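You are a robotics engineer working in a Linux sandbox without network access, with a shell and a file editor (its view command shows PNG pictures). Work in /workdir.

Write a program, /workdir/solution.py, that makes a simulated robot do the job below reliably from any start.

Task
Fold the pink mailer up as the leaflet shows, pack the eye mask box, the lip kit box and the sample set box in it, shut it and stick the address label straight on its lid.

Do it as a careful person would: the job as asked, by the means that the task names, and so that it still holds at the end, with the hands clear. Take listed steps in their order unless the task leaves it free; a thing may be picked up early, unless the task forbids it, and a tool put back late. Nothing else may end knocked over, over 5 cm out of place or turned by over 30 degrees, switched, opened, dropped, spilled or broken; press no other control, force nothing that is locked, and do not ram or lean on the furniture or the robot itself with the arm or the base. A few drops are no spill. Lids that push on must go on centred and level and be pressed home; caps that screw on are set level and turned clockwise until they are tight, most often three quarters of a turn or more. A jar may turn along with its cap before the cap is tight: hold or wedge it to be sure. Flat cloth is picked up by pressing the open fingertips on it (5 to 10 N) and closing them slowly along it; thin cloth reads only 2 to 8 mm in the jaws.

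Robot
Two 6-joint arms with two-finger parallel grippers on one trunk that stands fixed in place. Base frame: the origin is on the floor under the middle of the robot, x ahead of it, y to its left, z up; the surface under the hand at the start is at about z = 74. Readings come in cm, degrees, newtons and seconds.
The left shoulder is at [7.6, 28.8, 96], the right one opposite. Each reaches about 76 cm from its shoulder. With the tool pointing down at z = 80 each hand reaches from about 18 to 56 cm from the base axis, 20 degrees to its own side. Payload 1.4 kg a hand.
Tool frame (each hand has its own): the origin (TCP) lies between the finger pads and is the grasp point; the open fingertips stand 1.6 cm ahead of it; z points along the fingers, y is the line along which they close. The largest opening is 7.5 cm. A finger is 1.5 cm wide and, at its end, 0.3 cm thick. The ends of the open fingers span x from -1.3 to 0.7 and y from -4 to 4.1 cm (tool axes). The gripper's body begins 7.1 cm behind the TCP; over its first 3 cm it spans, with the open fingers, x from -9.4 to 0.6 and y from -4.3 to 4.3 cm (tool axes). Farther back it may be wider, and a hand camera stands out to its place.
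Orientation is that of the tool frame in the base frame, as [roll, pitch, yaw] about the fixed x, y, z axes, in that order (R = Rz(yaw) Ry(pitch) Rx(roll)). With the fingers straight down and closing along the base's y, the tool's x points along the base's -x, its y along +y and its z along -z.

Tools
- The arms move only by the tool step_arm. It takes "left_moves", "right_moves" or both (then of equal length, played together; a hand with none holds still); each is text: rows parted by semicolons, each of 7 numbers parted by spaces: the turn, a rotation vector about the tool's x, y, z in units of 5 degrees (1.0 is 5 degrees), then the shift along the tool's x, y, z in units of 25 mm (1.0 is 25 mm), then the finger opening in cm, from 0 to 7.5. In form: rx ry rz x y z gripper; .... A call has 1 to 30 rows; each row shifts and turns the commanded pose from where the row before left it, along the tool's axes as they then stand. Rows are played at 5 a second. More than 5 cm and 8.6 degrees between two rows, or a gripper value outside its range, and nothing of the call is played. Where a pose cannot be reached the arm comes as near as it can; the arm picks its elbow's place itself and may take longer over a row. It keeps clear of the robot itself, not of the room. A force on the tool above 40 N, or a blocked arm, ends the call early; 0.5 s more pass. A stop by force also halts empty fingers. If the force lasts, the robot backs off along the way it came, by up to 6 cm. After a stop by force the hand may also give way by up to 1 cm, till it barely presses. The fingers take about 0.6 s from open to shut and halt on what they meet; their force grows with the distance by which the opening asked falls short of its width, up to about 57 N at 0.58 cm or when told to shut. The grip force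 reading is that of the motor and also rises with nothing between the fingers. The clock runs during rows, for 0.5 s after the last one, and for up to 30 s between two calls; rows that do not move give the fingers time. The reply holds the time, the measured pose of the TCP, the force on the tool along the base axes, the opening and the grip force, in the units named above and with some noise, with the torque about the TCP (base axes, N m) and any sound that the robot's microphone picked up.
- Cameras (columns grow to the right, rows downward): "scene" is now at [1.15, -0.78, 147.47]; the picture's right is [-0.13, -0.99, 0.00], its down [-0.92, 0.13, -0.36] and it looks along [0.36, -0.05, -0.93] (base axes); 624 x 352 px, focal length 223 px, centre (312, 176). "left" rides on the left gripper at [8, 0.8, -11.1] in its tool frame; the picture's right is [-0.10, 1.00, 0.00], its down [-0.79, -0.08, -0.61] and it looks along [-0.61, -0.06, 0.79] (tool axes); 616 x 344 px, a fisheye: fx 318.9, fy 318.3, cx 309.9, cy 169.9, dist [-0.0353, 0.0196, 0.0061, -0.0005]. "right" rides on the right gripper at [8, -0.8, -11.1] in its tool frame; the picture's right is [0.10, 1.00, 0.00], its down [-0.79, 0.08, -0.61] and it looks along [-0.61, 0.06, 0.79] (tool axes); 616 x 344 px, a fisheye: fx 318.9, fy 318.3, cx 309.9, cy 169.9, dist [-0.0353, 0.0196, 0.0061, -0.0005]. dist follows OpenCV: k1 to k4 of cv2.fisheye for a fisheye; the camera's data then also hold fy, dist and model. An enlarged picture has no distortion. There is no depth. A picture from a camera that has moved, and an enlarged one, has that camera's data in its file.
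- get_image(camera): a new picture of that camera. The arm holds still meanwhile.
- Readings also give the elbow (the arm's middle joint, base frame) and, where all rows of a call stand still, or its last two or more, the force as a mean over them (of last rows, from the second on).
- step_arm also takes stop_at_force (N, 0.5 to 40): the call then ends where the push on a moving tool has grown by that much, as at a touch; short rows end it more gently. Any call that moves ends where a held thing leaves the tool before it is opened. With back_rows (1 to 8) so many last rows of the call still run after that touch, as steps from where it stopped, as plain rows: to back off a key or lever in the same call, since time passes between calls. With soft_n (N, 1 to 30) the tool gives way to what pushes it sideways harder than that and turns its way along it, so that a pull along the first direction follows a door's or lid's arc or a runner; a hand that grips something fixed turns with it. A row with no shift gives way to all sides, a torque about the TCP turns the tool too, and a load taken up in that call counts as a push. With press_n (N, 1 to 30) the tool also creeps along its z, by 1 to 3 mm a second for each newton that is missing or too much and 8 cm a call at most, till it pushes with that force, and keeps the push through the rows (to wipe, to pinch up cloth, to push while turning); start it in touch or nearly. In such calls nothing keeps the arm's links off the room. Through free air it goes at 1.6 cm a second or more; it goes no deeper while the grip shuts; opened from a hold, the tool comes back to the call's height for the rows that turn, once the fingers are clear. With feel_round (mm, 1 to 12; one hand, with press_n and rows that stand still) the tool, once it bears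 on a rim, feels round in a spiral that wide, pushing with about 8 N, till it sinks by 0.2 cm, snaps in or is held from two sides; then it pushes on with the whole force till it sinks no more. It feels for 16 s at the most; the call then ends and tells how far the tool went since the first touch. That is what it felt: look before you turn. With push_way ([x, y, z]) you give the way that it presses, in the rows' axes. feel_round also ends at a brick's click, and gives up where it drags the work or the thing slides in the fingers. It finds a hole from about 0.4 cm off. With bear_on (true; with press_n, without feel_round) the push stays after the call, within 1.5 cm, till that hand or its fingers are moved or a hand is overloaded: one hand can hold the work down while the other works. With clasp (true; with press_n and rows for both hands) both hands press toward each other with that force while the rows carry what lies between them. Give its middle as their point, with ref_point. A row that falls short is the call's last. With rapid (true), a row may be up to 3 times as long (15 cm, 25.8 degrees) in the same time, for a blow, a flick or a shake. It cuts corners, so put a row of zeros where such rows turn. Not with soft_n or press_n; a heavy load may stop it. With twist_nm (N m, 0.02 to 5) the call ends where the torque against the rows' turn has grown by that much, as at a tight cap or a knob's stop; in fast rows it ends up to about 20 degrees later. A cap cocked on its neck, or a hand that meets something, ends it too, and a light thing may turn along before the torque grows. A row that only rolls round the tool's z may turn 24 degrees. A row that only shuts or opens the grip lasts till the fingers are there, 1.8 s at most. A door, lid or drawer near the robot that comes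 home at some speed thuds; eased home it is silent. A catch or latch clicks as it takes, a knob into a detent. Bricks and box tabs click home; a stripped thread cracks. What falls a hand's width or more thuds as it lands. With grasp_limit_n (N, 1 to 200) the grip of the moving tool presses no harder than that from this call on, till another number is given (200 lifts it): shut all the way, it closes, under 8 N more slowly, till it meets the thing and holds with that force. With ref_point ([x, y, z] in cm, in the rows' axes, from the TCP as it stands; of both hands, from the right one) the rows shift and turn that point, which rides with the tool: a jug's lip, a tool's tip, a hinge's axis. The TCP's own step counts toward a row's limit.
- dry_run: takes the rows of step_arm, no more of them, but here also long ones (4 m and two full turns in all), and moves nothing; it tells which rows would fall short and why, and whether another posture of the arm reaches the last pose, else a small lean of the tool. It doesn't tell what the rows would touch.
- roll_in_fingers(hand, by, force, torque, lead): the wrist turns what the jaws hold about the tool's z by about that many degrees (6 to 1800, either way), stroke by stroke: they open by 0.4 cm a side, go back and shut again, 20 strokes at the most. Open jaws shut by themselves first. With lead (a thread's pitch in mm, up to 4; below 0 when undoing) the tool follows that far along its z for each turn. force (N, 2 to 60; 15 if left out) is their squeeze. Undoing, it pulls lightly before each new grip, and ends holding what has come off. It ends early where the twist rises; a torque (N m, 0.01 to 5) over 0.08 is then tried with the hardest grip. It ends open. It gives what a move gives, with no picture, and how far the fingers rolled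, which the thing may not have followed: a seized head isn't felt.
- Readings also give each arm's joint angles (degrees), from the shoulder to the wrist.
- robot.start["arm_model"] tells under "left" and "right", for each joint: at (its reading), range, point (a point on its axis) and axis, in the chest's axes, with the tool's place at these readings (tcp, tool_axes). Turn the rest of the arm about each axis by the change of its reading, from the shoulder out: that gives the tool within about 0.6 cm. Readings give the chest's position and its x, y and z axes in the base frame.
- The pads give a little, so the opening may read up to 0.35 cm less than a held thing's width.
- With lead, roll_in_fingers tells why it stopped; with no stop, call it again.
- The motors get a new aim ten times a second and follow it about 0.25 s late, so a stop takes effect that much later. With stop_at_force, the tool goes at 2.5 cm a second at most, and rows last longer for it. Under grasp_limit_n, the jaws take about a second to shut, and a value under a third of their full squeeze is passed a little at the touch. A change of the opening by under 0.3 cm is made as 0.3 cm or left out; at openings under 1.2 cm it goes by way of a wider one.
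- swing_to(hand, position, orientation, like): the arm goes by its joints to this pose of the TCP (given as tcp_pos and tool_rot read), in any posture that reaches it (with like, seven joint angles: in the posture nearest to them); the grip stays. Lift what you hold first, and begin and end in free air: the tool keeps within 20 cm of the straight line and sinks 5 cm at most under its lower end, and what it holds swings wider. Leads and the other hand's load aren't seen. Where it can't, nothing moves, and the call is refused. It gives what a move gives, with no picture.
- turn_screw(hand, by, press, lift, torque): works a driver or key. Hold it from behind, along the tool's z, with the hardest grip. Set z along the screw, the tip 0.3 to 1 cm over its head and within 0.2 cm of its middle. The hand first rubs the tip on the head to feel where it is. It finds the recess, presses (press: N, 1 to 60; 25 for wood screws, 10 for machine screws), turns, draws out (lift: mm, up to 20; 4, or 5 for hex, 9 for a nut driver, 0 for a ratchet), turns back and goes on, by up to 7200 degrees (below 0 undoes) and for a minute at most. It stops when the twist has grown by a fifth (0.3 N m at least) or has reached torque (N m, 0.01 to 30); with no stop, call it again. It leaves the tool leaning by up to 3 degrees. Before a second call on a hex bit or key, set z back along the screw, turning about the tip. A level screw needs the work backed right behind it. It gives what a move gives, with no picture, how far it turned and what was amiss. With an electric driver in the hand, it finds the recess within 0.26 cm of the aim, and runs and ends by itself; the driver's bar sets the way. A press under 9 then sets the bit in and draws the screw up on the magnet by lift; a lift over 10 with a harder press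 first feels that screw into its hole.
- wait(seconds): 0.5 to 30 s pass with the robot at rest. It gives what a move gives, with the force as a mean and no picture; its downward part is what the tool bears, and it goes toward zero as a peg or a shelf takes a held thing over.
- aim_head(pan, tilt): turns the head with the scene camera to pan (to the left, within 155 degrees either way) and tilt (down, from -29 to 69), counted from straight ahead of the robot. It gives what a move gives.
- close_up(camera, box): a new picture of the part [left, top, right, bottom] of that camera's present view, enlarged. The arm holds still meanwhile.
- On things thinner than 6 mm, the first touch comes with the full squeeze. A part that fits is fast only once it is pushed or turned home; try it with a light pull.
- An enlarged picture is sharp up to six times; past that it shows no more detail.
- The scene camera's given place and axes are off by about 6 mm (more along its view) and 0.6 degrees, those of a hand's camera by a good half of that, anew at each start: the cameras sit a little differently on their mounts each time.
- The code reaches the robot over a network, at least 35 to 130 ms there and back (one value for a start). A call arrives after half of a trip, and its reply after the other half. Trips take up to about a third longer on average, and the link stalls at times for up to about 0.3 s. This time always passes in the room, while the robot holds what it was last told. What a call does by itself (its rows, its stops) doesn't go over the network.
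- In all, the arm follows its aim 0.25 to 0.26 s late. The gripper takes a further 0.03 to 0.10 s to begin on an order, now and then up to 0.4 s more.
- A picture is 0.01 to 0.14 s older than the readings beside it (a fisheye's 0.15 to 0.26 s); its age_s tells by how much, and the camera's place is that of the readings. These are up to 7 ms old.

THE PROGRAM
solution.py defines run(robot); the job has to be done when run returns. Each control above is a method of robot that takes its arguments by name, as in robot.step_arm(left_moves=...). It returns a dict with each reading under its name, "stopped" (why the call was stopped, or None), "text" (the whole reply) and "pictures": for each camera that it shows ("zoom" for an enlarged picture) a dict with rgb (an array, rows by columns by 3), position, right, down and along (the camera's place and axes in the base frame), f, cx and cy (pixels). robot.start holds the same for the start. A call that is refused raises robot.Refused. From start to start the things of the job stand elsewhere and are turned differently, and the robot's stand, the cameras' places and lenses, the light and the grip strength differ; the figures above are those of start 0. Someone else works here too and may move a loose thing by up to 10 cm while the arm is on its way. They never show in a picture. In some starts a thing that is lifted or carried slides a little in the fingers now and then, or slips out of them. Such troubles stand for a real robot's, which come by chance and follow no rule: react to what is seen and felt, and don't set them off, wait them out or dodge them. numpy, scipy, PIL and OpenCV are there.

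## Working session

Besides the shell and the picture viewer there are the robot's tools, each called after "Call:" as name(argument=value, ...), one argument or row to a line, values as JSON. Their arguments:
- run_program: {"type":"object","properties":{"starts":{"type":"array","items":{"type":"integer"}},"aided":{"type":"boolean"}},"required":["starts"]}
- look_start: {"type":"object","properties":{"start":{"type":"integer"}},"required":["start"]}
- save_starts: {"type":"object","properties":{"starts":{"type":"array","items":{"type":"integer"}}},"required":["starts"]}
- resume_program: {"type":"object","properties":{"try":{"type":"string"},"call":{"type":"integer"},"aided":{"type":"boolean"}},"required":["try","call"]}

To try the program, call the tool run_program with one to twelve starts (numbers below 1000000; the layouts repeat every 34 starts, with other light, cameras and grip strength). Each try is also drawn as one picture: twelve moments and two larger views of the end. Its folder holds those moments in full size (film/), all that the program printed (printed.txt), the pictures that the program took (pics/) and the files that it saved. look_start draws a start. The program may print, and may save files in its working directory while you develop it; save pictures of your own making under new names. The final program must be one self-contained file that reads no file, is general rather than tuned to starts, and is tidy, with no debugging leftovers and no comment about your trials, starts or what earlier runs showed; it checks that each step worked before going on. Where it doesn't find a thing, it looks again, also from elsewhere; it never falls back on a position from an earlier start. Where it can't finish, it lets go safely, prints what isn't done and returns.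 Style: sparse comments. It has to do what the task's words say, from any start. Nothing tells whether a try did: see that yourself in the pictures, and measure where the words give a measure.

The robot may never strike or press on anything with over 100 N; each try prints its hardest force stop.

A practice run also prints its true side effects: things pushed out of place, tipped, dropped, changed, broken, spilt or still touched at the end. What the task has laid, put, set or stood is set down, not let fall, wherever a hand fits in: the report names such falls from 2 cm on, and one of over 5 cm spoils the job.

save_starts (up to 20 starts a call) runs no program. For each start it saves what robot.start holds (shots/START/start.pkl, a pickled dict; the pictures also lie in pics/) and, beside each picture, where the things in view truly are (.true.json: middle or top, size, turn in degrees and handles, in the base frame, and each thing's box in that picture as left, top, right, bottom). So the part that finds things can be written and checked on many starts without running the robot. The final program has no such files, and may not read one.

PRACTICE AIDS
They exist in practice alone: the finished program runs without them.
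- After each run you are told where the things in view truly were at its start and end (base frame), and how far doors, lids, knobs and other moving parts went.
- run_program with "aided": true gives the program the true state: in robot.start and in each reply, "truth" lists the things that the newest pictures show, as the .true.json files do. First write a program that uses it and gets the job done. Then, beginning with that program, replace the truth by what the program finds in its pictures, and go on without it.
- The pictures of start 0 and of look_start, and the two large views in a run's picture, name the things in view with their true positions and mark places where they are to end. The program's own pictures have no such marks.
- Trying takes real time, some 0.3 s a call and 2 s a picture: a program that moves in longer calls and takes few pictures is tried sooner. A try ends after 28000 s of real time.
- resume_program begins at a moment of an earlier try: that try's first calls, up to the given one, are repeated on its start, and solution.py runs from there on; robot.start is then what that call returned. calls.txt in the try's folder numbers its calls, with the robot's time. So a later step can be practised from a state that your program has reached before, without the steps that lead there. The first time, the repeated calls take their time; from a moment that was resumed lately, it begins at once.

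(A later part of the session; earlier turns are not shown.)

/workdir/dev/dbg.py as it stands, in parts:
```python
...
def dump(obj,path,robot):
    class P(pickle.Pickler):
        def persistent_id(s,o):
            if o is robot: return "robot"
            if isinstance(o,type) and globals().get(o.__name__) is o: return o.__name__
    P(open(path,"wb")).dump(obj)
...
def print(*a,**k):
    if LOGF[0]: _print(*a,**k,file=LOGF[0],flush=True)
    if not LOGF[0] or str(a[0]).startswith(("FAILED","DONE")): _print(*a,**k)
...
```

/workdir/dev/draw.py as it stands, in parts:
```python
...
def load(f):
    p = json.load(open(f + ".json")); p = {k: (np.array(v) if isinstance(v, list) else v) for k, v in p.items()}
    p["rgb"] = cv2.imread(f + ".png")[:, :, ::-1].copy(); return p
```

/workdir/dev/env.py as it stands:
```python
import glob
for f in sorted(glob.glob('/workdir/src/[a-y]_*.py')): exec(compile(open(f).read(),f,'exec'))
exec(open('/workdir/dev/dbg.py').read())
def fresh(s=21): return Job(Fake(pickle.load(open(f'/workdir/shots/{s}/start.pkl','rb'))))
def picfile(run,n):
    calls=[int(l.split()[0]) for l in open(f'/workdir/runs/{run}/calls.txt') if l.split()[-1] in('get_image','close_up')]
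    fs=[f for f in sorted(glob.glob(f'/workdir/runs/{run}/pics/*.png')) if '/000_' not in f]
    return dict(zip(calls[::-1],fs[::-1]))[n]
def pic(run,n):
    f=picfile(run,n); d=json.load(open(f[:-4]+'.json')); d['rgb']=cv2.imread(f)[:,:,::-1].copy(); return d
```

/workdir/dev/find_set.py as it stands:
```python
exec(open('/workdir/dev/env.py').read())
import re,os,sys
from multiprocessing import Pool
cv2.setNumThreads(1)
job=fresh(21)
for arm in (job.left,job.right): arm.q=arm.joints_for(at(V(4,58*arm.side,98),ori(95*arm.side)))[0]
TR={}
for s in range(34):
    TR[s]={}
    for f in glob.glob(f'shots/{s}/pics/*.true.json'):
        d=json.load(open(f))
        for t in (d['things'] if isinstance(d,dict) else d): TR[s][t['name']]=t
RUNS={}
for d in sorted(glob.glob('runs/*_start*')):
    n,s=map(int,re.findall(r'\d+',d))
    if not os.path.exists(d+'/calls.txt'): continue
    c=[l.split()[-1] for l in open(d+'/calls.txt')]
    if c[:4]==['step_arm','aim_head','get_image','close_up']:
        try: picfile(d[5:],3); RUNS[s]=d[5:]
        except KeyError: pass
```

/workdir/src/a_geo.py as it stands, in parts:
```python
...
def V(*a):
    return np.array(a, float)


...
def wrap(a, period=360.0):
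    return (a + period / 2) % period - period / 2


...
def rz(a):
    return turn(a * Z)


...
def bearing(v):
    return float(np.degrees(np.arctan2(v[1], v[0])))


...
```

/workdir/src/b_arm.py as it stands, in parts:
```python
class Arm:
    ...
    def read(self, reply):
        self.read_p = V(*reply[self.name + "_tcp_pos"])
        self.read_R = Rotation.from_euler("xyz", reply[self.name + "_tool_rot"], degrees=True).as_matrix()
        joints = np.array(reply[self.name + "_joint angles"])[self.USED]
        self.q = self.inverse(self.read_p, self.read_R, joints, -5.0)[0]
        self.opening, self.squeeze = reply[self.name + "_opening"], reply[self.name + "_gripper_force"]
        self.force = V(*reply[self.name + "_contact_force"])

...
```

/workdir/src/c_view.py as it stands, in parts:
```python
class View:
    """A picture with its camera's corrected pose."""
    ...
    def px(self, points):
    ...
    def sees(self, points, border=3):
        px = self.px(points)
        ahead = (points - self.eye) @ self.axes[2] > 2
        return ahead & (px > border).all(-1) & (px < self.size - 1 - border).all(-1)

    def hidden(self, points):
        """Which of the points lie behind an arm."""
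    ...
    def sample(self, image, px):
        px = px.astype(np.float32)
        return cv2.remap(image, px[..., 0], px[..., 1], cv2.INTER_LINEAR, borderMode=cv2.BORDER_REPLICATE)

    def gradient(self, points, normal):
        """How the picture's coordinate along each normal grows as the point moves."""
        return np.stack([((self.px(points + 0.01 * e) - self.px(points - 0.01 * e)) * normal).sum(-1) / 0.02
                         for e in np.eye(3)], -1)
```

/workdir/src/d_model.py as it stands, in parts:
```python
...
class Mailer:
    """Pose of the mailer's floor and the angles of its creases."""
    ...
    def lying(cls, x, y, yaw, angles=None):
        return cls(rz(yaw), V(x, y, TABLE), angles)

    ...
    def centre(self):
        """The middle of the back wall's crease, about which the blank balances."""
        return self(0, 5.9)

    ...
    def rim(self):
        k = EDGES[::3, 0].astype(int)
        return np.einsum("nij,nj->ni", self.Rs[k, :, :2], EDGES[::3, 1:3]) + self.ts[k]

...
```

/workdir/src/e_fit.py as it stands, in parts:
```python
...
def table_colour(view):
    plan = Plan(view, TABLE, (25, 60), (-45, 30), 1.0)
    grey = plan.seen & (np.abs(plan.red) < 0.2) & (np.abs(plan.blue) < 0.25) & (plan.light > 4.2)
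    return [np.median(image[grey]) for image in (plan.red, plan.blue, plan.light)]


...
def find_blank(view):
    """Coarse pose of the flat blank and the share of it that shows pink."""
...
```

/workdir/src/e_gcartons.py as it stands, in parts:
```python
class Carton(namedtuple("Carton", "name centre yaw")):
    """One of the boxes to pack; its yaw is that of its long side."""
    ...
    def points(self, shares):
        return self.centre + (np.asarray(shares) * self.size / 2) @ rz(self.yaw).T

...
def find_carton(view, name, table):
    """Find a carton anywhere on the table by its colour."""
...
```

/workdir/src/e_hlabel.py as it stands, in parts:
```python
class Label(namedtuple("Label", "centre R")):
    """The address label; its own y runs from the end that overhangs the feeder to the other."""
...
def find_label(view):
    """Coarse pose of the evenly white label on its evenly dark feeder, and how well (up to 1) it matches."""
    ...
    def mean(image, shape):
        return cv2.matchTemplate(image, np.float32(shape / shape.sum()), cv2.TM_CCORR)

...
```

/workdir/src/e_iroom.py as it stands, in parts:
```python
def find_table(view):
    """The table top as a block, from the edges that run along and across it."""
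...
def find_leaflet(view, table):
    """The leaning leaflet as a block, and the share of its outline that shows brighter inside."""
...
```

Call:
save_starts(
  starts=[540,541,542,543,544,545,546,547,548,549,550,551,552,553,554,555,556,557,558,559],
)

```text
shots/540: start.pkl, pics/000_scene.true.json, pics/000_right.true.json, pics/000_left.true.json
shots/541: start.pkl, pics/000_scene.true.json, pics/000_right.true.json, pics/000_left.true.json
shots/542: start.pkl, pics/000_scene.true.json, pics/000_right.true.json, pics/000_left.true.json
shots/543: start.pkl, pics/000_scene.true.json, pics/000_right.true.json, pics/000_left.true.json
shots/544: start.pkl, pics/000_scene.true.json, pics/000_right.true.json, pics/000_left.true.json
shots/545: start.pkl, pics/000_scene.true.json, pics/000_right.true.json, pics/000_left.true.json
shots/546: start.pkl, pics/000_scene.true.json, pics/000_right.true.json, pics/000_left.true.json
shots/547: start.pkl, pics/000_scene.true.json, pics/000_right.true.json, pics/000_left.true.json
shots/548: start.pkl, pics/000_scene.true.json, pics/000_right.true.json, pics/000_left.true.json
shots/549: start.pkl, pics/000_scene.true.json, pics/000_right.true.json, pics/000_left.true.json
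shots/550: start.pkl, pics/000_scene.true.json, pics/000_right.true.json, pics/000_left.true.json
shots/551: start.pkl, pics/000_scene.true.json, pics/000_right.true.json, pics/000_left.true.json
shots/552: start.pkl, pics/000_scene.true.json, pics/000_right.true.json, pics/000_left.true.json
shots/553: start.pkl, pics/000_scene.true.json, pics/000_right.true.json, pics/000_left.true.json
shots/554: start.pkl, pics/000_scene.true.json, pics/000_right.true.json, pics/000_left.true.json
shots/555: start.pkl, pics/000_scene.true.json, pics/000_right.true.json, pics/000_left.true.json
shots/556: start.pkl, pics/000_scene.true.json, pics/000_right.true.json, pics/000_left.true.json
shots/557: start.pkl, pics/000_scene.true.json, pics/000_right.true.json, pics/000_left.true.json
shots/558: start.pkl, pics/000_scene.true.json, pics/000_right.true.json, pics/000_left.true.json
shots/559: start.pkl, pics/000_scene.true.json, pics/000_right.true.json, pics/000_left.true.json
```

Call:
save_starts(
  starts=[560,561,562,563,564,565,566,567,568,569,570,571,572,573,574,575,576,577,578,579],
)

```text
shots/560: start.pkl, pics/000_scene.true.json, pics/000_right.true.json, pics/000_left.true.json
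shots/561: start.pkl, pics/000_scene.true.json, pics/000_right.true.json, pics/000_left.true.json
shots/562: start.pkl, pics/000_scene.true.json, pics/000_right.true.json, pics/000_left.true.json
shots/563: start.pkl, pics/000_scene.true.json, pics/000_right.true.json, pics/000_left.true.json
shots/564: start.pkl, pics/000_scene.true.json, pics/000_right.true.json, pics/000_left.true.json
shots/565: start.pkl, pics/000_scene.true.json, pics/000_right.true.json, pics/000_left.true.json
shots/566: start.pkl, pics/000_scene.true.json, pics/000_right.true.json, pics/000_left.true.json
shots/567: start.pkl, pics/000_scene.true.json, pics/000_right.true.json, pics/000_left.true.json
shots/568: start.pkl, pics/000_scene.true.json, pics/000_right.true.json, pics/000_left.true.json
shots/569: start.pkl, pics/000_scene.true.json, pics/000_right.true.json, pics/000_left.true.json
shots/570: start.pkl, pics/000_scene.true.json, pics/000_right.true.json, pics/000_left.true.json
shots/571: start.pkl, pics/000_scene.true.json, pics/000_right.true.json, pics/000_left.true.json
shots/572: start.pkl, pics/000_scene.true.json, pics/000_right.true.json, pics/000_left.true.json
shots/573: start.pkl, pics/000_scene.true.json, pics/000_right.true.json, pics/000_left.true.json
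shots/574: start.pkl, pics/000_scene.true.json, pics/000_right.true.json, pics/000_left.true.json
shots/575: start.pkl, pics/000_scene.true.json, pics/000_right.true.json, pics/000_left.true.json
shots/576: start.pkl, pics/000_scene.true.json, pics/000_right.true.json, pics/000_left.true.json
shots/577: start.pkl, pics/000_scene.true.json, pics/000_right.true.json, pics/000_left.true.json
shots/578: start.pkl, pics/000_scene.true.json, pics/000_right.true.json, pics/000_left.true.json
shots/579: start.pkl, pics/000_scene.true.json, pics/000_right.true.json, pics/000_left.true.json
```

Call:
save_starts(
  starts=[580,581,582,583,584,585,586,587,588,589,590,591,592,593,594,595,596,597,598,599],
)

```text
shots/580: start.pkl, pics/000_scene.true.json, pics/000_right.true.json, pics/000_left.true.json
shots/581: start.pkl, pics/000_scene.true.json, pics/000_right.true.json, pics/000_left.true.json
shots/582: start.pkl, pics/000_scene.true.json, pics/000_right.true.json, pics/000_left.true.json
shots/583: start.pkl, pics/000_scene.true.json, pics/000_right.true.json, pics/000_left.true.json
shots/584: start.pkl, pics/000_scene.true.json, pics/000_right.true.json, pics/000_left.true.json
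shots/585: start.pkl, pics/000_scene.true.json, pics/000_right.true.json, pics/000_left.true.json
shots/586: start.pkl, pics/000_scene.true.json, pics/000_right.true.json, pics/000_left.true.json
shots/587: start.pkl, pics/000_scene.true.json, pics/000_right.true.json, pics/000_left.true.json
shots/588: start.pkl, pics/000_scene.true.json, pics/000_right.true.json, pics/000_left.true.json
shots/589: start.pkl, pics/000_scene.true.json, pics/000_right.true.json, pics/000_left.true.json
shots/590: start.pkl, pics/000_scene.true.json, pics/000_right.true.json, pics/000_left.true.json
shots/591: start.pkl, pics/000_scene.true.json, pics/000_right.true.json, pics/000_left.true.json
shots/592: start.pkl, pics/000_scene.true.json, pics/000_right.true.json, pics/000_left.true.json
shots/593: start.pkl, pics/000_scene.true.json, pics/000_right.true.json, pics/000_left.true.json
shots/594: start.pkl, pics/000_scene.true.json, pics/000_right.true.json, pics/000_left.true.json
shots/595: start.pkl, pics/000_scene.true.json, pics/000_right.true.json, pics/000_left.true.json
shots/596: start.pkl, pics/000_scene.true.json, pics/000_right.true.json, pics/000_left.true.json
shots/597: start.pkl, pics/000_scene.true.json, pics/000_right.true.json, pics/000_left.true.json
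shots/598: start.pkl, pics/000_scene.true.json, pics/000_right.true.json, pics/000_left.true.json
shots/599: start.pkl, pics/000_scene.true.json, pics/000_right.true.json, pics/000_left.true.json
```

```bash
cd /workdir && cat > dev/light_set.py <<'EOF'
exec(open('/workdir/dev/find_set.py').read())
def one(s):
    j=fresh(s); v=View(j.rig.scene,j.rig); T=TR[s%34]; tc=table_colour(v); table=find_table(v)
    out=dict(s=s,tc=tc,table=table.centre[:2])
    t=T['pink mailer']; m=Mailer.lying(*t['centre'][:2],t['yaw']); P=np.array([m(u,w) for u in range(-6,7,2) for w in range(-8,24,2)]); P=P[~v.hidden(P)&v.sees(P)]
    out['pink']=[np.median(v.sample(im,v.px(P)[None])) for im in (v.red,v.blue,v.light)]
    g=v.pic['rgb'].mean(-1).astype(np.float32); out['noise']=np.median(np.abs(g-cv2.GaussianBlur(g,(0,0),1.5)))
    gr=lambda g: np.percentile(np.hypot(*np.gradient(g)),99.5); out['sharp']=gr(g)/gr(cv2.GaussianBlur(g,(0,0),1.5))
    b,sc=find_blank(v); out['blank']=(sc,np.linalg.norm(b.t[:2]-m.t[:2]),abs(wrap(b.yaw-m.yaw)))
    for name in Carton.KINDS:
        t=T[name]; c0=Carton(name,V(*t['centre']),t['yaw'])
        if v.hidden(c0.rim()).any() or not v.sees(c0.rim(),8).all(): continue
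        c,sc=find_carton(v,name,table); P=c0.points([(a,b,1) for a in np.linspace(-.6,.6,7) for b in np.linspace(-.6,.6,5)])
        out[name]=(sc,np.linalg.norm(c.centre[:2]-c0.centre[:2]),abs(wrap(c.yaw-c0.yaw,180)),*[np.median(v.sample(im,v.px(P)[None]))-k for im,k in zip((v.red,v.blue,v.light),tc)])
    t=T['address label']; l0=Label(V(*t['centre']),rz(t['yaw'])); P=np.array([l0(a,b) for a in(-6,0,6) for b in(-5,2,9)])
    if not v.hidden(P).any():
        l,sc=find_label(v); out['label']=(sc,np.linalg.norm(l.centre-l0.centre),abs(wrap(bearing(l.R[:,0])-t['yaw'])))
    if 'mailer leaflet' in T:
        t=T['mailer leaflet']; l,sc=find_leaflet(v,table); out['leaflet']=(sc,np.linalg.norm(l.centre-t['centre']),abs(wrap(bearing(l.R[:,0])-t['yaw'])))
    for a in (j.left,j.right):
        h=View(j.rig.robot.start['pictures'][a.name],j.rig,a); ok=(h.light>4.5)&(h.light<5.45)&(np.abs(h.red)<.17); out[a.name]=(np.median(h.red[ok]),np.median(h.blue[ok]),np.median(h.light),gr(h.pic['rgb'].mean(-1))/gr(cv2.GaussianBlur(h.pic['rgb'].mean(-1),(0,0),1.5)))
    return out
R=Pool(2).map(one,range(500,600)); pickle.dump(R,open('/tmp/light.pkl','wb'))
for k in ['tc','pink','noise','sharp','blank',*Carton.KINDS,'label','leaflet','left','right']:
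    A=np.array([np.r_[r['s'],r[k]] for r in R if k in r]); print(k,len(A))
    print('  min',A[:,1:].min(0),A[A[:,1:].argmin(0),0].astype(int),'med',np.median(A[:,1:],0),'max',A[:,1:].max(0),A[A[:,1:].argmax(0),0].astype(int))
EOF
time python dev/light_set.py
```

```text
tc 100
  min [-0.13 -0.15  4.72] [559 586 580] med [ 0.   -0.06  4.91] max [0.09 0.07 5.27] [597 559 559]
pink 100
  min [ 0.17 -0.06  4.69] [559 586 503] med [0.32 0.04 4.92] max [0.42 0.14 5.17] [597 559 559]
noise 100
  min [0.64] [523] med [1.14] max [2.09] [525]
sharp 100
  min [1.95] [516] med [2.45] max [3.09] [523]
blank 100
  min [0.61 0.1  0.  ] [574 513 500] med [0.84 0.79 1.  ] max [0.99 1.84 2.  ] [570 571 524]
eye mask box 78
  min [ 0.83  0.04  0.01 -0.52 -0.03 -0.32] [536 503 564 513 576 538] med [ 1.    0.89  0.38 -0.41  0.01 -0.1 ] max [ 1.    2.2   2.05 -0.34  0.02  0.08] [500 594 501 536 585 599]
lip kit box 62
  min [ 0.    0.21  0.02  0.4   0.   -0.92] [543 539 521 581 534 594] med [ 0.98  1.03  0.72  0.73  0.04 -0.65] max [ 1.   38.72 31.81  0.92  0.07 -0.4 ] [514 543 543 568 540 501]
sample set box 77
  min [ 0.51  0.08  0.02  0.03 -0.14 -0.16] [505 539 584 564 548 505] med [ 0.99  0.96  1.05  0.06 -0.11  0.25] max [ 1.    2.92 10.36  0.1  -0.07  0.43] [502 571 560 559 505 590]
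label 10
  min [0.76 0.14 0.  ] [553 514 553] med [0.86 0.84 1.5 ] max [0.92 2.02 5.  ] [533 553 538]
leaflet 6
  min [0.59 1.25 0.  ] [582 582 548] med [0.75 1.42 1.  ] max [0.87 1.81 2.  ] [548 514 514]
left 100
  min [-0.1  -0.14  4.55  1.43] [578 590 522 523] med [ 0.01 -0.05  4.98  1.9 ] max [0.12 0.06 5.29 2.5 ] [590 587 591 509]
right 100
  min [-0.06 -0.13  4.69  1.51] [510 597 580 527] med [ 0.01 -0.06  4.93  1.84] max [0.11 0.03 5.24 2.23] [506 595 591 575]
real	0m42.783s
user	1m17.692s
sys	0m1.844s
```

```bash
cd /workdir && cat > /tmp/t7.py <<'EOF'
exec(open('/workdir/dev/find_set.py').read())
R=pickle.load(open('/tmp/light.pkl','rb')); ims=[]
for k in list(Carton.KINDS)[1:]:
    A=np.array([np.r_[r['s'],r[k]] for r in R if k in r]); A=A[np.argsort(A[:,1])[:6]]; print(k); print(A); row=[]
    for s in A[:,0].astype(int):
        j=fresh(s); v=View(j.rig.scene,j.rig); c=v.px(V(*TR[s%34][k]['centre']))
        row.append(cv2.resize(cv2.getRectSubPix(v.pic['rgb'],(60,60),tuple(c))[:,:,::-1],None,fx=3.4,fy=3.4))
    ims.append(np.hstack(row))
cv2.imwrite('m1.png',np.vstack(ims))
EOF
python /tmp/t7.py; sed -n 1,92p src/e_fit.py
```

```text
lip kit box
[[543.     0.    38.72  31.81   0.62   0.04  -0.64]
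 [581.     0.45   0.53   0.3    0.4    0.05  -0.69]
 [500.     0.48   0.82   7.34   0.73   0.04  -0.8 ]
 [557.     0.63   0.76   3.55   0.59   0.03  -0.73]
 [501.     0.63   1.88   6.63   0.61   0.05  -0.4 ]
 [541.     0.66   1.23   1.24   0.7    0.05  -0.74]]
sample set box
[[505.     0.51   0.65   0.21   0.05  -0.07  -0.16]
 [557.     0.86   0.97   2.52   0.07  -0.12   0.11]
 [581.     0.87   0.91   5.39   0.05  -0.11   0.28]
 [586.     0.9    0.59   2.48   0.04  -0.08   0.32]
 [560.     0.9    1.29  10.36   0.06  -0.11   0.22]
 [564.     0.92   1.63   1.46   0.03  -0.09   0.22]]
Matches = namedtuple("Matches", "panel points normal offset scale plain tried")


def edge_matches(view, m, reach):
    """The model's visible edges and how far from them (px) the picture shows them, within reach (cm)."""
    k = EDGES[:, 0].astype(int)
    Rs, ts = m.Rs[k], m.ts[k]
    facing = np.sign(((view.eye - ts) * Rs[:, :, 2]).sum(1))
    points = np.einsum("nij,nj->ni", Rs, np.c_[EDGES[:, 1:3], CARD / 2 * (1 + facing)]) + ts
    outward = np.einsum("nij,nj->ni", Rs[:, :, :2], EDGES[:, 3:5])
    sight = points - view.eye
    dist = np.linalg.norm(sight, axis=1)
    across = np.cross(sight, np.cross(outward, Rs[:, :, 2]))
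    across *= (np.sign((across * outward).sum(1)) / (np.linalg.norm(across, axis=1) + 1e-9))[:, None]
    ok = view.sees(points) & (np.abs((Rs[:, :, 2] * sight).sum(1)) > 0.12 * dist)
    ok &= m.first_hit(view.eye, points - 0.15 * outward, k)[1] > 1 - 0.25 / dist
    ok &= np.maximum(*[m.first_hit(view.eye, points + s * across, k)[0] for s in (0.35, 0.7)]) < 0
    if not ok.any():
        return None
    k, points, across, dist = k[ok], points[ok], across[ok], dist[ok]
    px = view.px(points)
    along = view.px(points + 0.1 * np.cross(outward, Rs[:, :, 2])[ok]) - px
    normal = along[:, ::-1] * (1, -1) / (np.linalg.norm(along, axis=1)[:, None] + 1e-9)
    normal *= np.sign((normal * (view.px(points + 0.1 * across) - px)).sum(1))[:, None]
    scale = view.pic["f"] / dist
    span = np.clip(reach * scale, 2.5, 45)[:, None]
    steps = np.arange(-int(span.max()) - 6, int(span.max()) + 7)
    line = px[:, None] + steps[None, :, None] * normal[:, None]
    red, light = view.sample(view.red, line), view.sample(view.light, line)
    inside = (line > 0).all(2) & (line < view.size - 1).all(2)
    s = steps[4:-4]
    slope = red[:, 3:-5] - red[:, 5:-3]
    good = (red[:, :-8] - red[:, 8:] > 0.14) & (np.abs(light[:, :-8] - light[:, 8:]) < 0.45)
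    good &= (np.abs(s) <= span) & inside[:, :-8] & inside[:, 8:]
    score = np.where(good, slope * np.exp(-0.5 * (s / span) ** 2), 0)
    row, j = np.arange(len(k)), np.clip(score.argmax(1), 1, len(s) - 2)
    a, b, c = slope[row, j - 1], slope[row, j], slope[row, j + 1]
    found = (score[row, j] > 0.03) & (b >= a) & (b >= c)
    offset = s[j] + np.clip(0.5 * (a - c) / np.minimum(a - 2 * b + c, -1e-6), -0.5, 0.5)
    plain = ~view.hidden(points)
    return Matches(k[found], points[found], normal[found], offset[found], scale[found], plain[found], plain.sum())


def fingertip(view, k):
    """Where a hand's camera shows the end of an open finger against the pink card, or None."""
    p, R = view.arm.true_pose(view.q)
    x, y = np.round(view.px(p + R @ V(0.6, k * 3.9, 1.62))).astype(int) - 28
    patch = cv2.resize(view.rgb[y:y + 56, x:x + 56, 0], None, fx=4, fy=4, interpolation=cv2.INTER_CUBIC)
    finger, ground = np.percentile(patch[-24:], 15), np.median(patch[:40])
    if np.percentile(view.red[y:y + 20, x + 8:x + 48], 5) < 0.15:
        return None
    count, labels, stats, _ = cv2.connectedComponentsWithStats((patch < (finger + ground) / 2).astype(np.uint8))
    if count < 2 or ground < 1.7 * finger:
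        return None
    rows, columns = np.nonzero(labels == 1 + stats[1:, cv2.CC_STAT_AREA].argmax())
    top = rows.min()
    end = columns[rows < top + 12]
    around = patch[max(0, top - 40):max(1, top - 12), max(0, end.min() - 24):end.max() + 24]
    if top < 30 or rows.max() < len(patch) - 1 or np.ptp(end) > 48 or around.min() < 0.8 * ground:
        return None
    return V(x, y) + (V(end.mean(), top) - 1.5) / 4


def calibrate_camera(arm, views):
    """Fit the hand camera's mount to the fingertips: the arm's errors and their information matrix."""
    info = np.diag(arm.SPREAD ** -2.0)
    seen = {k: [px for px in (fingertip(view, k) for view in views) if px is not None] for k in (-1, 1)}
    seen = {k: np.median(px, 0) for k, px in seen.items() if px}
    if not seen:
        return arm.error, info

    def misses(error):
        views[0].place(error)
        p, R = arm.true_pose(views[0].q, error)
        return np.concatenate([views[0].px(p + R @ V(0.6, k * 3.9, 1.62)) - px for k, px in seen.items()])

    miss = misses(arm.error)
    J = np.stack([misses(arm.error + 0.1 * e) - miss for e in np.eye(len(info))], 1) / 0.1
    info = info + J.T @ J
    return arm.error - np.linalg.solve(info, J.T @ miss), info


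Fit = namedtuple("Fit", "mailer share count spread")


def fit_mailer(views, start, shift=1.5, spin=4.0, free=None, priors=None, lift=0.0,
               reaches=(2.5, 1.8, 1.2, 0.8, 0.5, 0.35)):
    """Fit the mailer's pose and its free creases {name: spread} to the views.

    With priors {arm or None: (mean, information)}, the calibration of those cameras is fitted too.
    """
    free, priors = free or {}, priors or {}
```

View /workdir/m1.png

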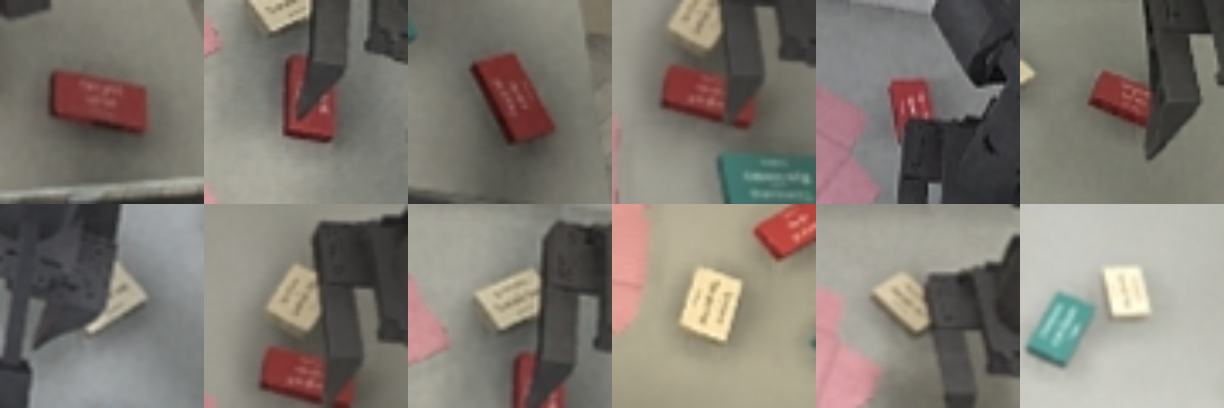

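```bash
cd /workdir && cat > /tmp/t8.py <<'EOF'
exec(open('/workdir/dev/find_set.py').read())
R=pickle.load(open('/tmp/light.pkl','rb'))
def one(s):
    v=View(pic(RUNS[s],3),job.rig); t=find_table(v); l,sc=find_leaflet(v,t); T=TR[s%34].get('mailer leaflet')
    return s,t.centre[:2],sc,np.linalg.norm(l.centre-T['centre']) if T else -1,[round(find_carton(v,n,t)[1],2) for n in Carton.KINDS]
O=Pool(2).map(one,sorted(RUNS))
for L in range(34):
    print(L,*[f"{t} {sc:.2f} {e:.1f} {min(c)}" for s,t,sc,e,c in O if s%34==L],'|',*[r['table'] for r in R if r['s']%34==L])
EOF
python /tmp/t8.py | sed 's/  */ /g'; head -7 src/e_iroom.py
```

```text
0 [40.5 3. ] 0.98 -1.0 0.97 | [41.5 3. ] [43.5 -8.5] [42.5 5.5]
1 [49.5 15.5] 0.78 -1.0 1.0 | [47.5 11.5] [47.5 -7. ] [47. 12.]
2 [51. 8.] 0.84 -1.0 0.96 | [51.5 9. ] [52.5 25. ] [52. 8.5]
3 [44.5 1.5] 0.85 -1.0 0.99 [40.5 5. ] 0.93 -1.0 0.95 [44.5 3.5] 0.84 -1.0 1.0 | [42.5 2.5] [42. 3.] [42.5 2.5]
4 [50. -2.] 0.94 1.1 0.98 | [47.5 13.5] [47. -2.5] [47.5 -1.5]
5 [42. -2.5] 0.89 -1.0 0.99 [42.5 -2.5] 0.95 -1.0 0.99 | [39. -2.5] [43. -1.] [42. 13.5]
6 [44.5 3.5] 0.81 -1.0 1.0 [43. 5.] 0.77 -1.0 0.99 | [41. 22.5] [42.5 25. ] [43. 13.]
7 [47.5 13.5] 0.87 -1.0 1.0 | [48. -7.5] [47.5 13. ] [46. 13.5]
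8 [48. 8.] 0.98 -1.0 0.96 | [47. 11.] [48. 7.] [47. 9.5]
9 [53.5 14. ] 1.00 -1.0 0.97 | [51. 12.5] [52. 12.] [53.5 13. ]
10 [52. 18.5] 0.86 -1.0 0.98 [53. 17.] 0.95 -1.0 0.87 | [52. 0.] [53.5 -8.5] [52.5 4.5]
11 [42.5 7.5] 0.95 -1.0 0.97 [42.5 9.5] 0.83 -1.0 0.99 | [42.5 -7.5] [43.5 7. ] [41.5 -8.5]
12 [40.5 13.5] 0.98 -1.0 0.96 | [43. 18.5] [42. 18.5] [42.5 13. ]
13 [47.5 4. ] 0.81 1.7 0.97 | [46.5 4. ] [47.5 7. ] [47. -0.5]
14 [52. 7.5] 0.90 -1.0 1.0 | [49.5 7.5] [52.5 9.5] [52. 7.5]
15 [51.5 9.5] 0.83 -1.0 0.96 | [51. 9.] [53.5 7. ] [53. 8.]
16 [52.5 5.5] 0.86 -1.0 0.97 [53. 1.5] 1.00 -1.0 0.96 | [53. 2.5] [52.5 16.5] [53. 1.]
17 [56.5 14. ] 0.84 -1.0 0.98 | [57. 13.5] [58.5 11.5] [57.5 12.5]
18 [48.5 -2. ] 0.88 -1.0 0.99 | [45.5 -2. ] [48. 9.] [48.5 -6.5]
19 [51.5 8.5] 0.88 -1.0 0.99 | [52.5 -4.5] [51. -5.5] [52.5 -4.5]
20 [55.5 8.5] 0.97 -1.0 0.99 | [57. 1.5] [59. 6.5] [57.5 7. ]
21 [57.5 -3. ] 0.84 -1.0 0.99 [57.5 -1.5] 0.90 -1.0 0.95 | [59.5 -1.5] [58. 4.] [56.5 -3.5]
22 [46.5 -1. ] 0.99 -1.0 0.95 [47. -1.5] 0.90 -1.0 1.0 | [45.5 -1.5] [47.5 -3. ]
23 [48. 3.] 0.92 -1.0 0.99 | [48.5 13.5] [47. 4.]
24 [48.5 14. ] 0.87 -1.0 0.98 [46.5 12.5] 1.00 -1.0 0.98 | [47. 22.5] [43.5 11.5] [45.5 13. ]
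25 [52.5 15. ] 0.86 -1.0 0.99 [51.5 13. ] 0.99 -1.0 0.97 | [50.5 -9.5] [52.5 12.5] [51.5 25. ]
26 [47. 2.5] 1.00 -1.0 0.97 [47. 2.5] 0.97 -1.0 1.0 | [48. 3.] [46. 5.5] [48. 14.]
27 [52. 18.5] 0.93 -1.0 0.97 [51. 19.] 0.96 -1.0 0.97 | [51.5 -7.5] [52. 18.] [54.5 15.5]
28 [42.5 3.5] 0.87 -1.0 0.98 [41. 3.5] 0.91 -1.0 0.99 | [40. 6.5] [39.5 3.5] [41.5 3.5]
29 [42. 18.] 0.90 -1.0 0.97 [40.5 17.5] 0.99 -1.0 0.99 | [43. 21.5] [42.5 1.5] [40. 18.5]
30 [57. 3.5] 0.91 -1.0 0.96 [57. 2.] 0.88 -1.0 0.98 | [58. 2.5] [58.5 1. ] [56. 3.]
31 [47.5 3. ] 0.92 -1.0 0.98 [47.5 5. ] 0.83 -1.0 0.98 | [48. 2.5] [47.5 2. ] [47.5 -1. ]
32 [43.5 2.5] 0.84 -1.0 1.0 [44. 4.5] 0.80 -1.0 0.99 | [42. 2.5] [41. 4.5] [46.5 6.5]
33 [46.5 8. ] 0.92 -1.0 0.99 [47. 10.5] 0.96 -1.0 0.97 | [47. 7.5] [48. 26.] [47. 9.]
def find_table(view):
    """The table top as a block, from the edges that run along and across it."""
    depth, width = 55.0, 119.0
    plan = Plan(view, TABLE, (22, 95), (-72, 88), 0.5)
    colour = np.stack([plan.light, 2 * plan.red, 2 * plan.blue], -1)

    def edges(strip, axis):
```

```bash
cd /workdir && ls src dev && wc -l src/* solution.py && cat dev/final.sh dev/mk.sh dev/sum.sh
```

```text
dev:
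base.py
body.py
body2.py
calfit.pkl
clear.py
dbg.py
draw.py
dry.py
dryall.sh
e.py
e034.py
e035.py
e1.py
env.py
ex.sh
final.sh
final_106.py
final_111.py
find_set.py
fit.py
geo.py
lab_set.py
last.sh
lay.py
layouts.py
lg.sh
lib.py
light_set.py
log.sh
mk.sh
model.py
mont.py
p.py
q.py
src_090
src_105
src_110
src_old
sub.py
sum.sh
sv.py
t.py
t2.py
t3.py

src:
a_geo.py
b_arm.py
c_view.py
d_model.py
e_fit.py
e_gcartons.py
e_hlabel.py
e_iroom.py
f_job.py
g_ashove.py
g_cartons.py
h_walls.py
i_sides.py
j_lid.py
k_label.py
y_run.py
z_run.py
   130 src/a_geo.py
   357 src/b_arm.py
    86 src/c_view.py
   172 src/d_model.py
   249 src/e_fit.py
    82 src/e_gcartons.py
    90 src/e_hlabel.py
    34 src/e_iroom.py
   143 src/f_job.py
    53 src/g_ashove.py
   148 src/g_cartons.py
   403 src/h_walls.py
   116 src/i_sides.py
   190 src/j_lid.py
   220 src/k_label.py
     1 src/y_run.py
    32 src/z_run.py
  2449 solution.py
  4955 total
#!/bin/bash
cd /workdir; cat src/[a-x]_*.py src/z_run.py | grep -v '#D$' > solution.py; python -m pyflakes solution.py 2>/dev/null; python -c "import solution" && wc solution.py; grep -nE "\b(see|peek|lseen|seen|tell|spy|brief|truth|NCALL|label_droop)\(|#D" solution.py
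#!/bin/bash
# usage: mk.sh [last step]            whole run up to that step
#        mk.sh last first RUNDIR      resume: starts at step 'first' from the checkpoint before it
cd /workdir; cat src/[a-y]_*.py dev/dbg.py > solution.py
python - "$@" <<'P'
import sys,re
a=sys.argv[1:]; src=open('solution.py').read(); exec(src)
names=[s.__name__ for s in STEPS]; last=a[0] if a and a[0]!='-' else None
if len(a)>1:
    path=f"/workdir/runs/{a[2]}/{names[names.index(a[1])-1]}.pkl"; n=load(path,None)[1]; print("resume",a[2],"call",n)
    body=f"drive(robot,{a[1]!r},{last!r},{path!r})"
else: body=f"drive(robot,None,{last!r})"
open('solution.py','a').write(f"def run(robot):\n    {body}\n")
P
#!/bin/bash
cd /workdir
for f in runs/$1_*/log.txt; do
b=$(grep -E "^   lid [0-9]" $f | tail -1| grep -oE "(wingR|lid|tuck)=[0-9.]+" | tr '\n' ' '); u=$(grep "left over sample" $f | cut -c29-50)
echo "$(dirname $f | cut -d/ -f2) $b top $u n:$(grep -c scooped $f)/$(grep -c '   front ' $f)/$(grep -c clamped $f)/$(grep -c squeezed $f)/$(grep -c '   wing ' $f)/$(grep -c '   rim ' $f)"; grep -E "NOTE" $f | grep -vE "held thing left|click|sound" | cut -c1-170; done
```

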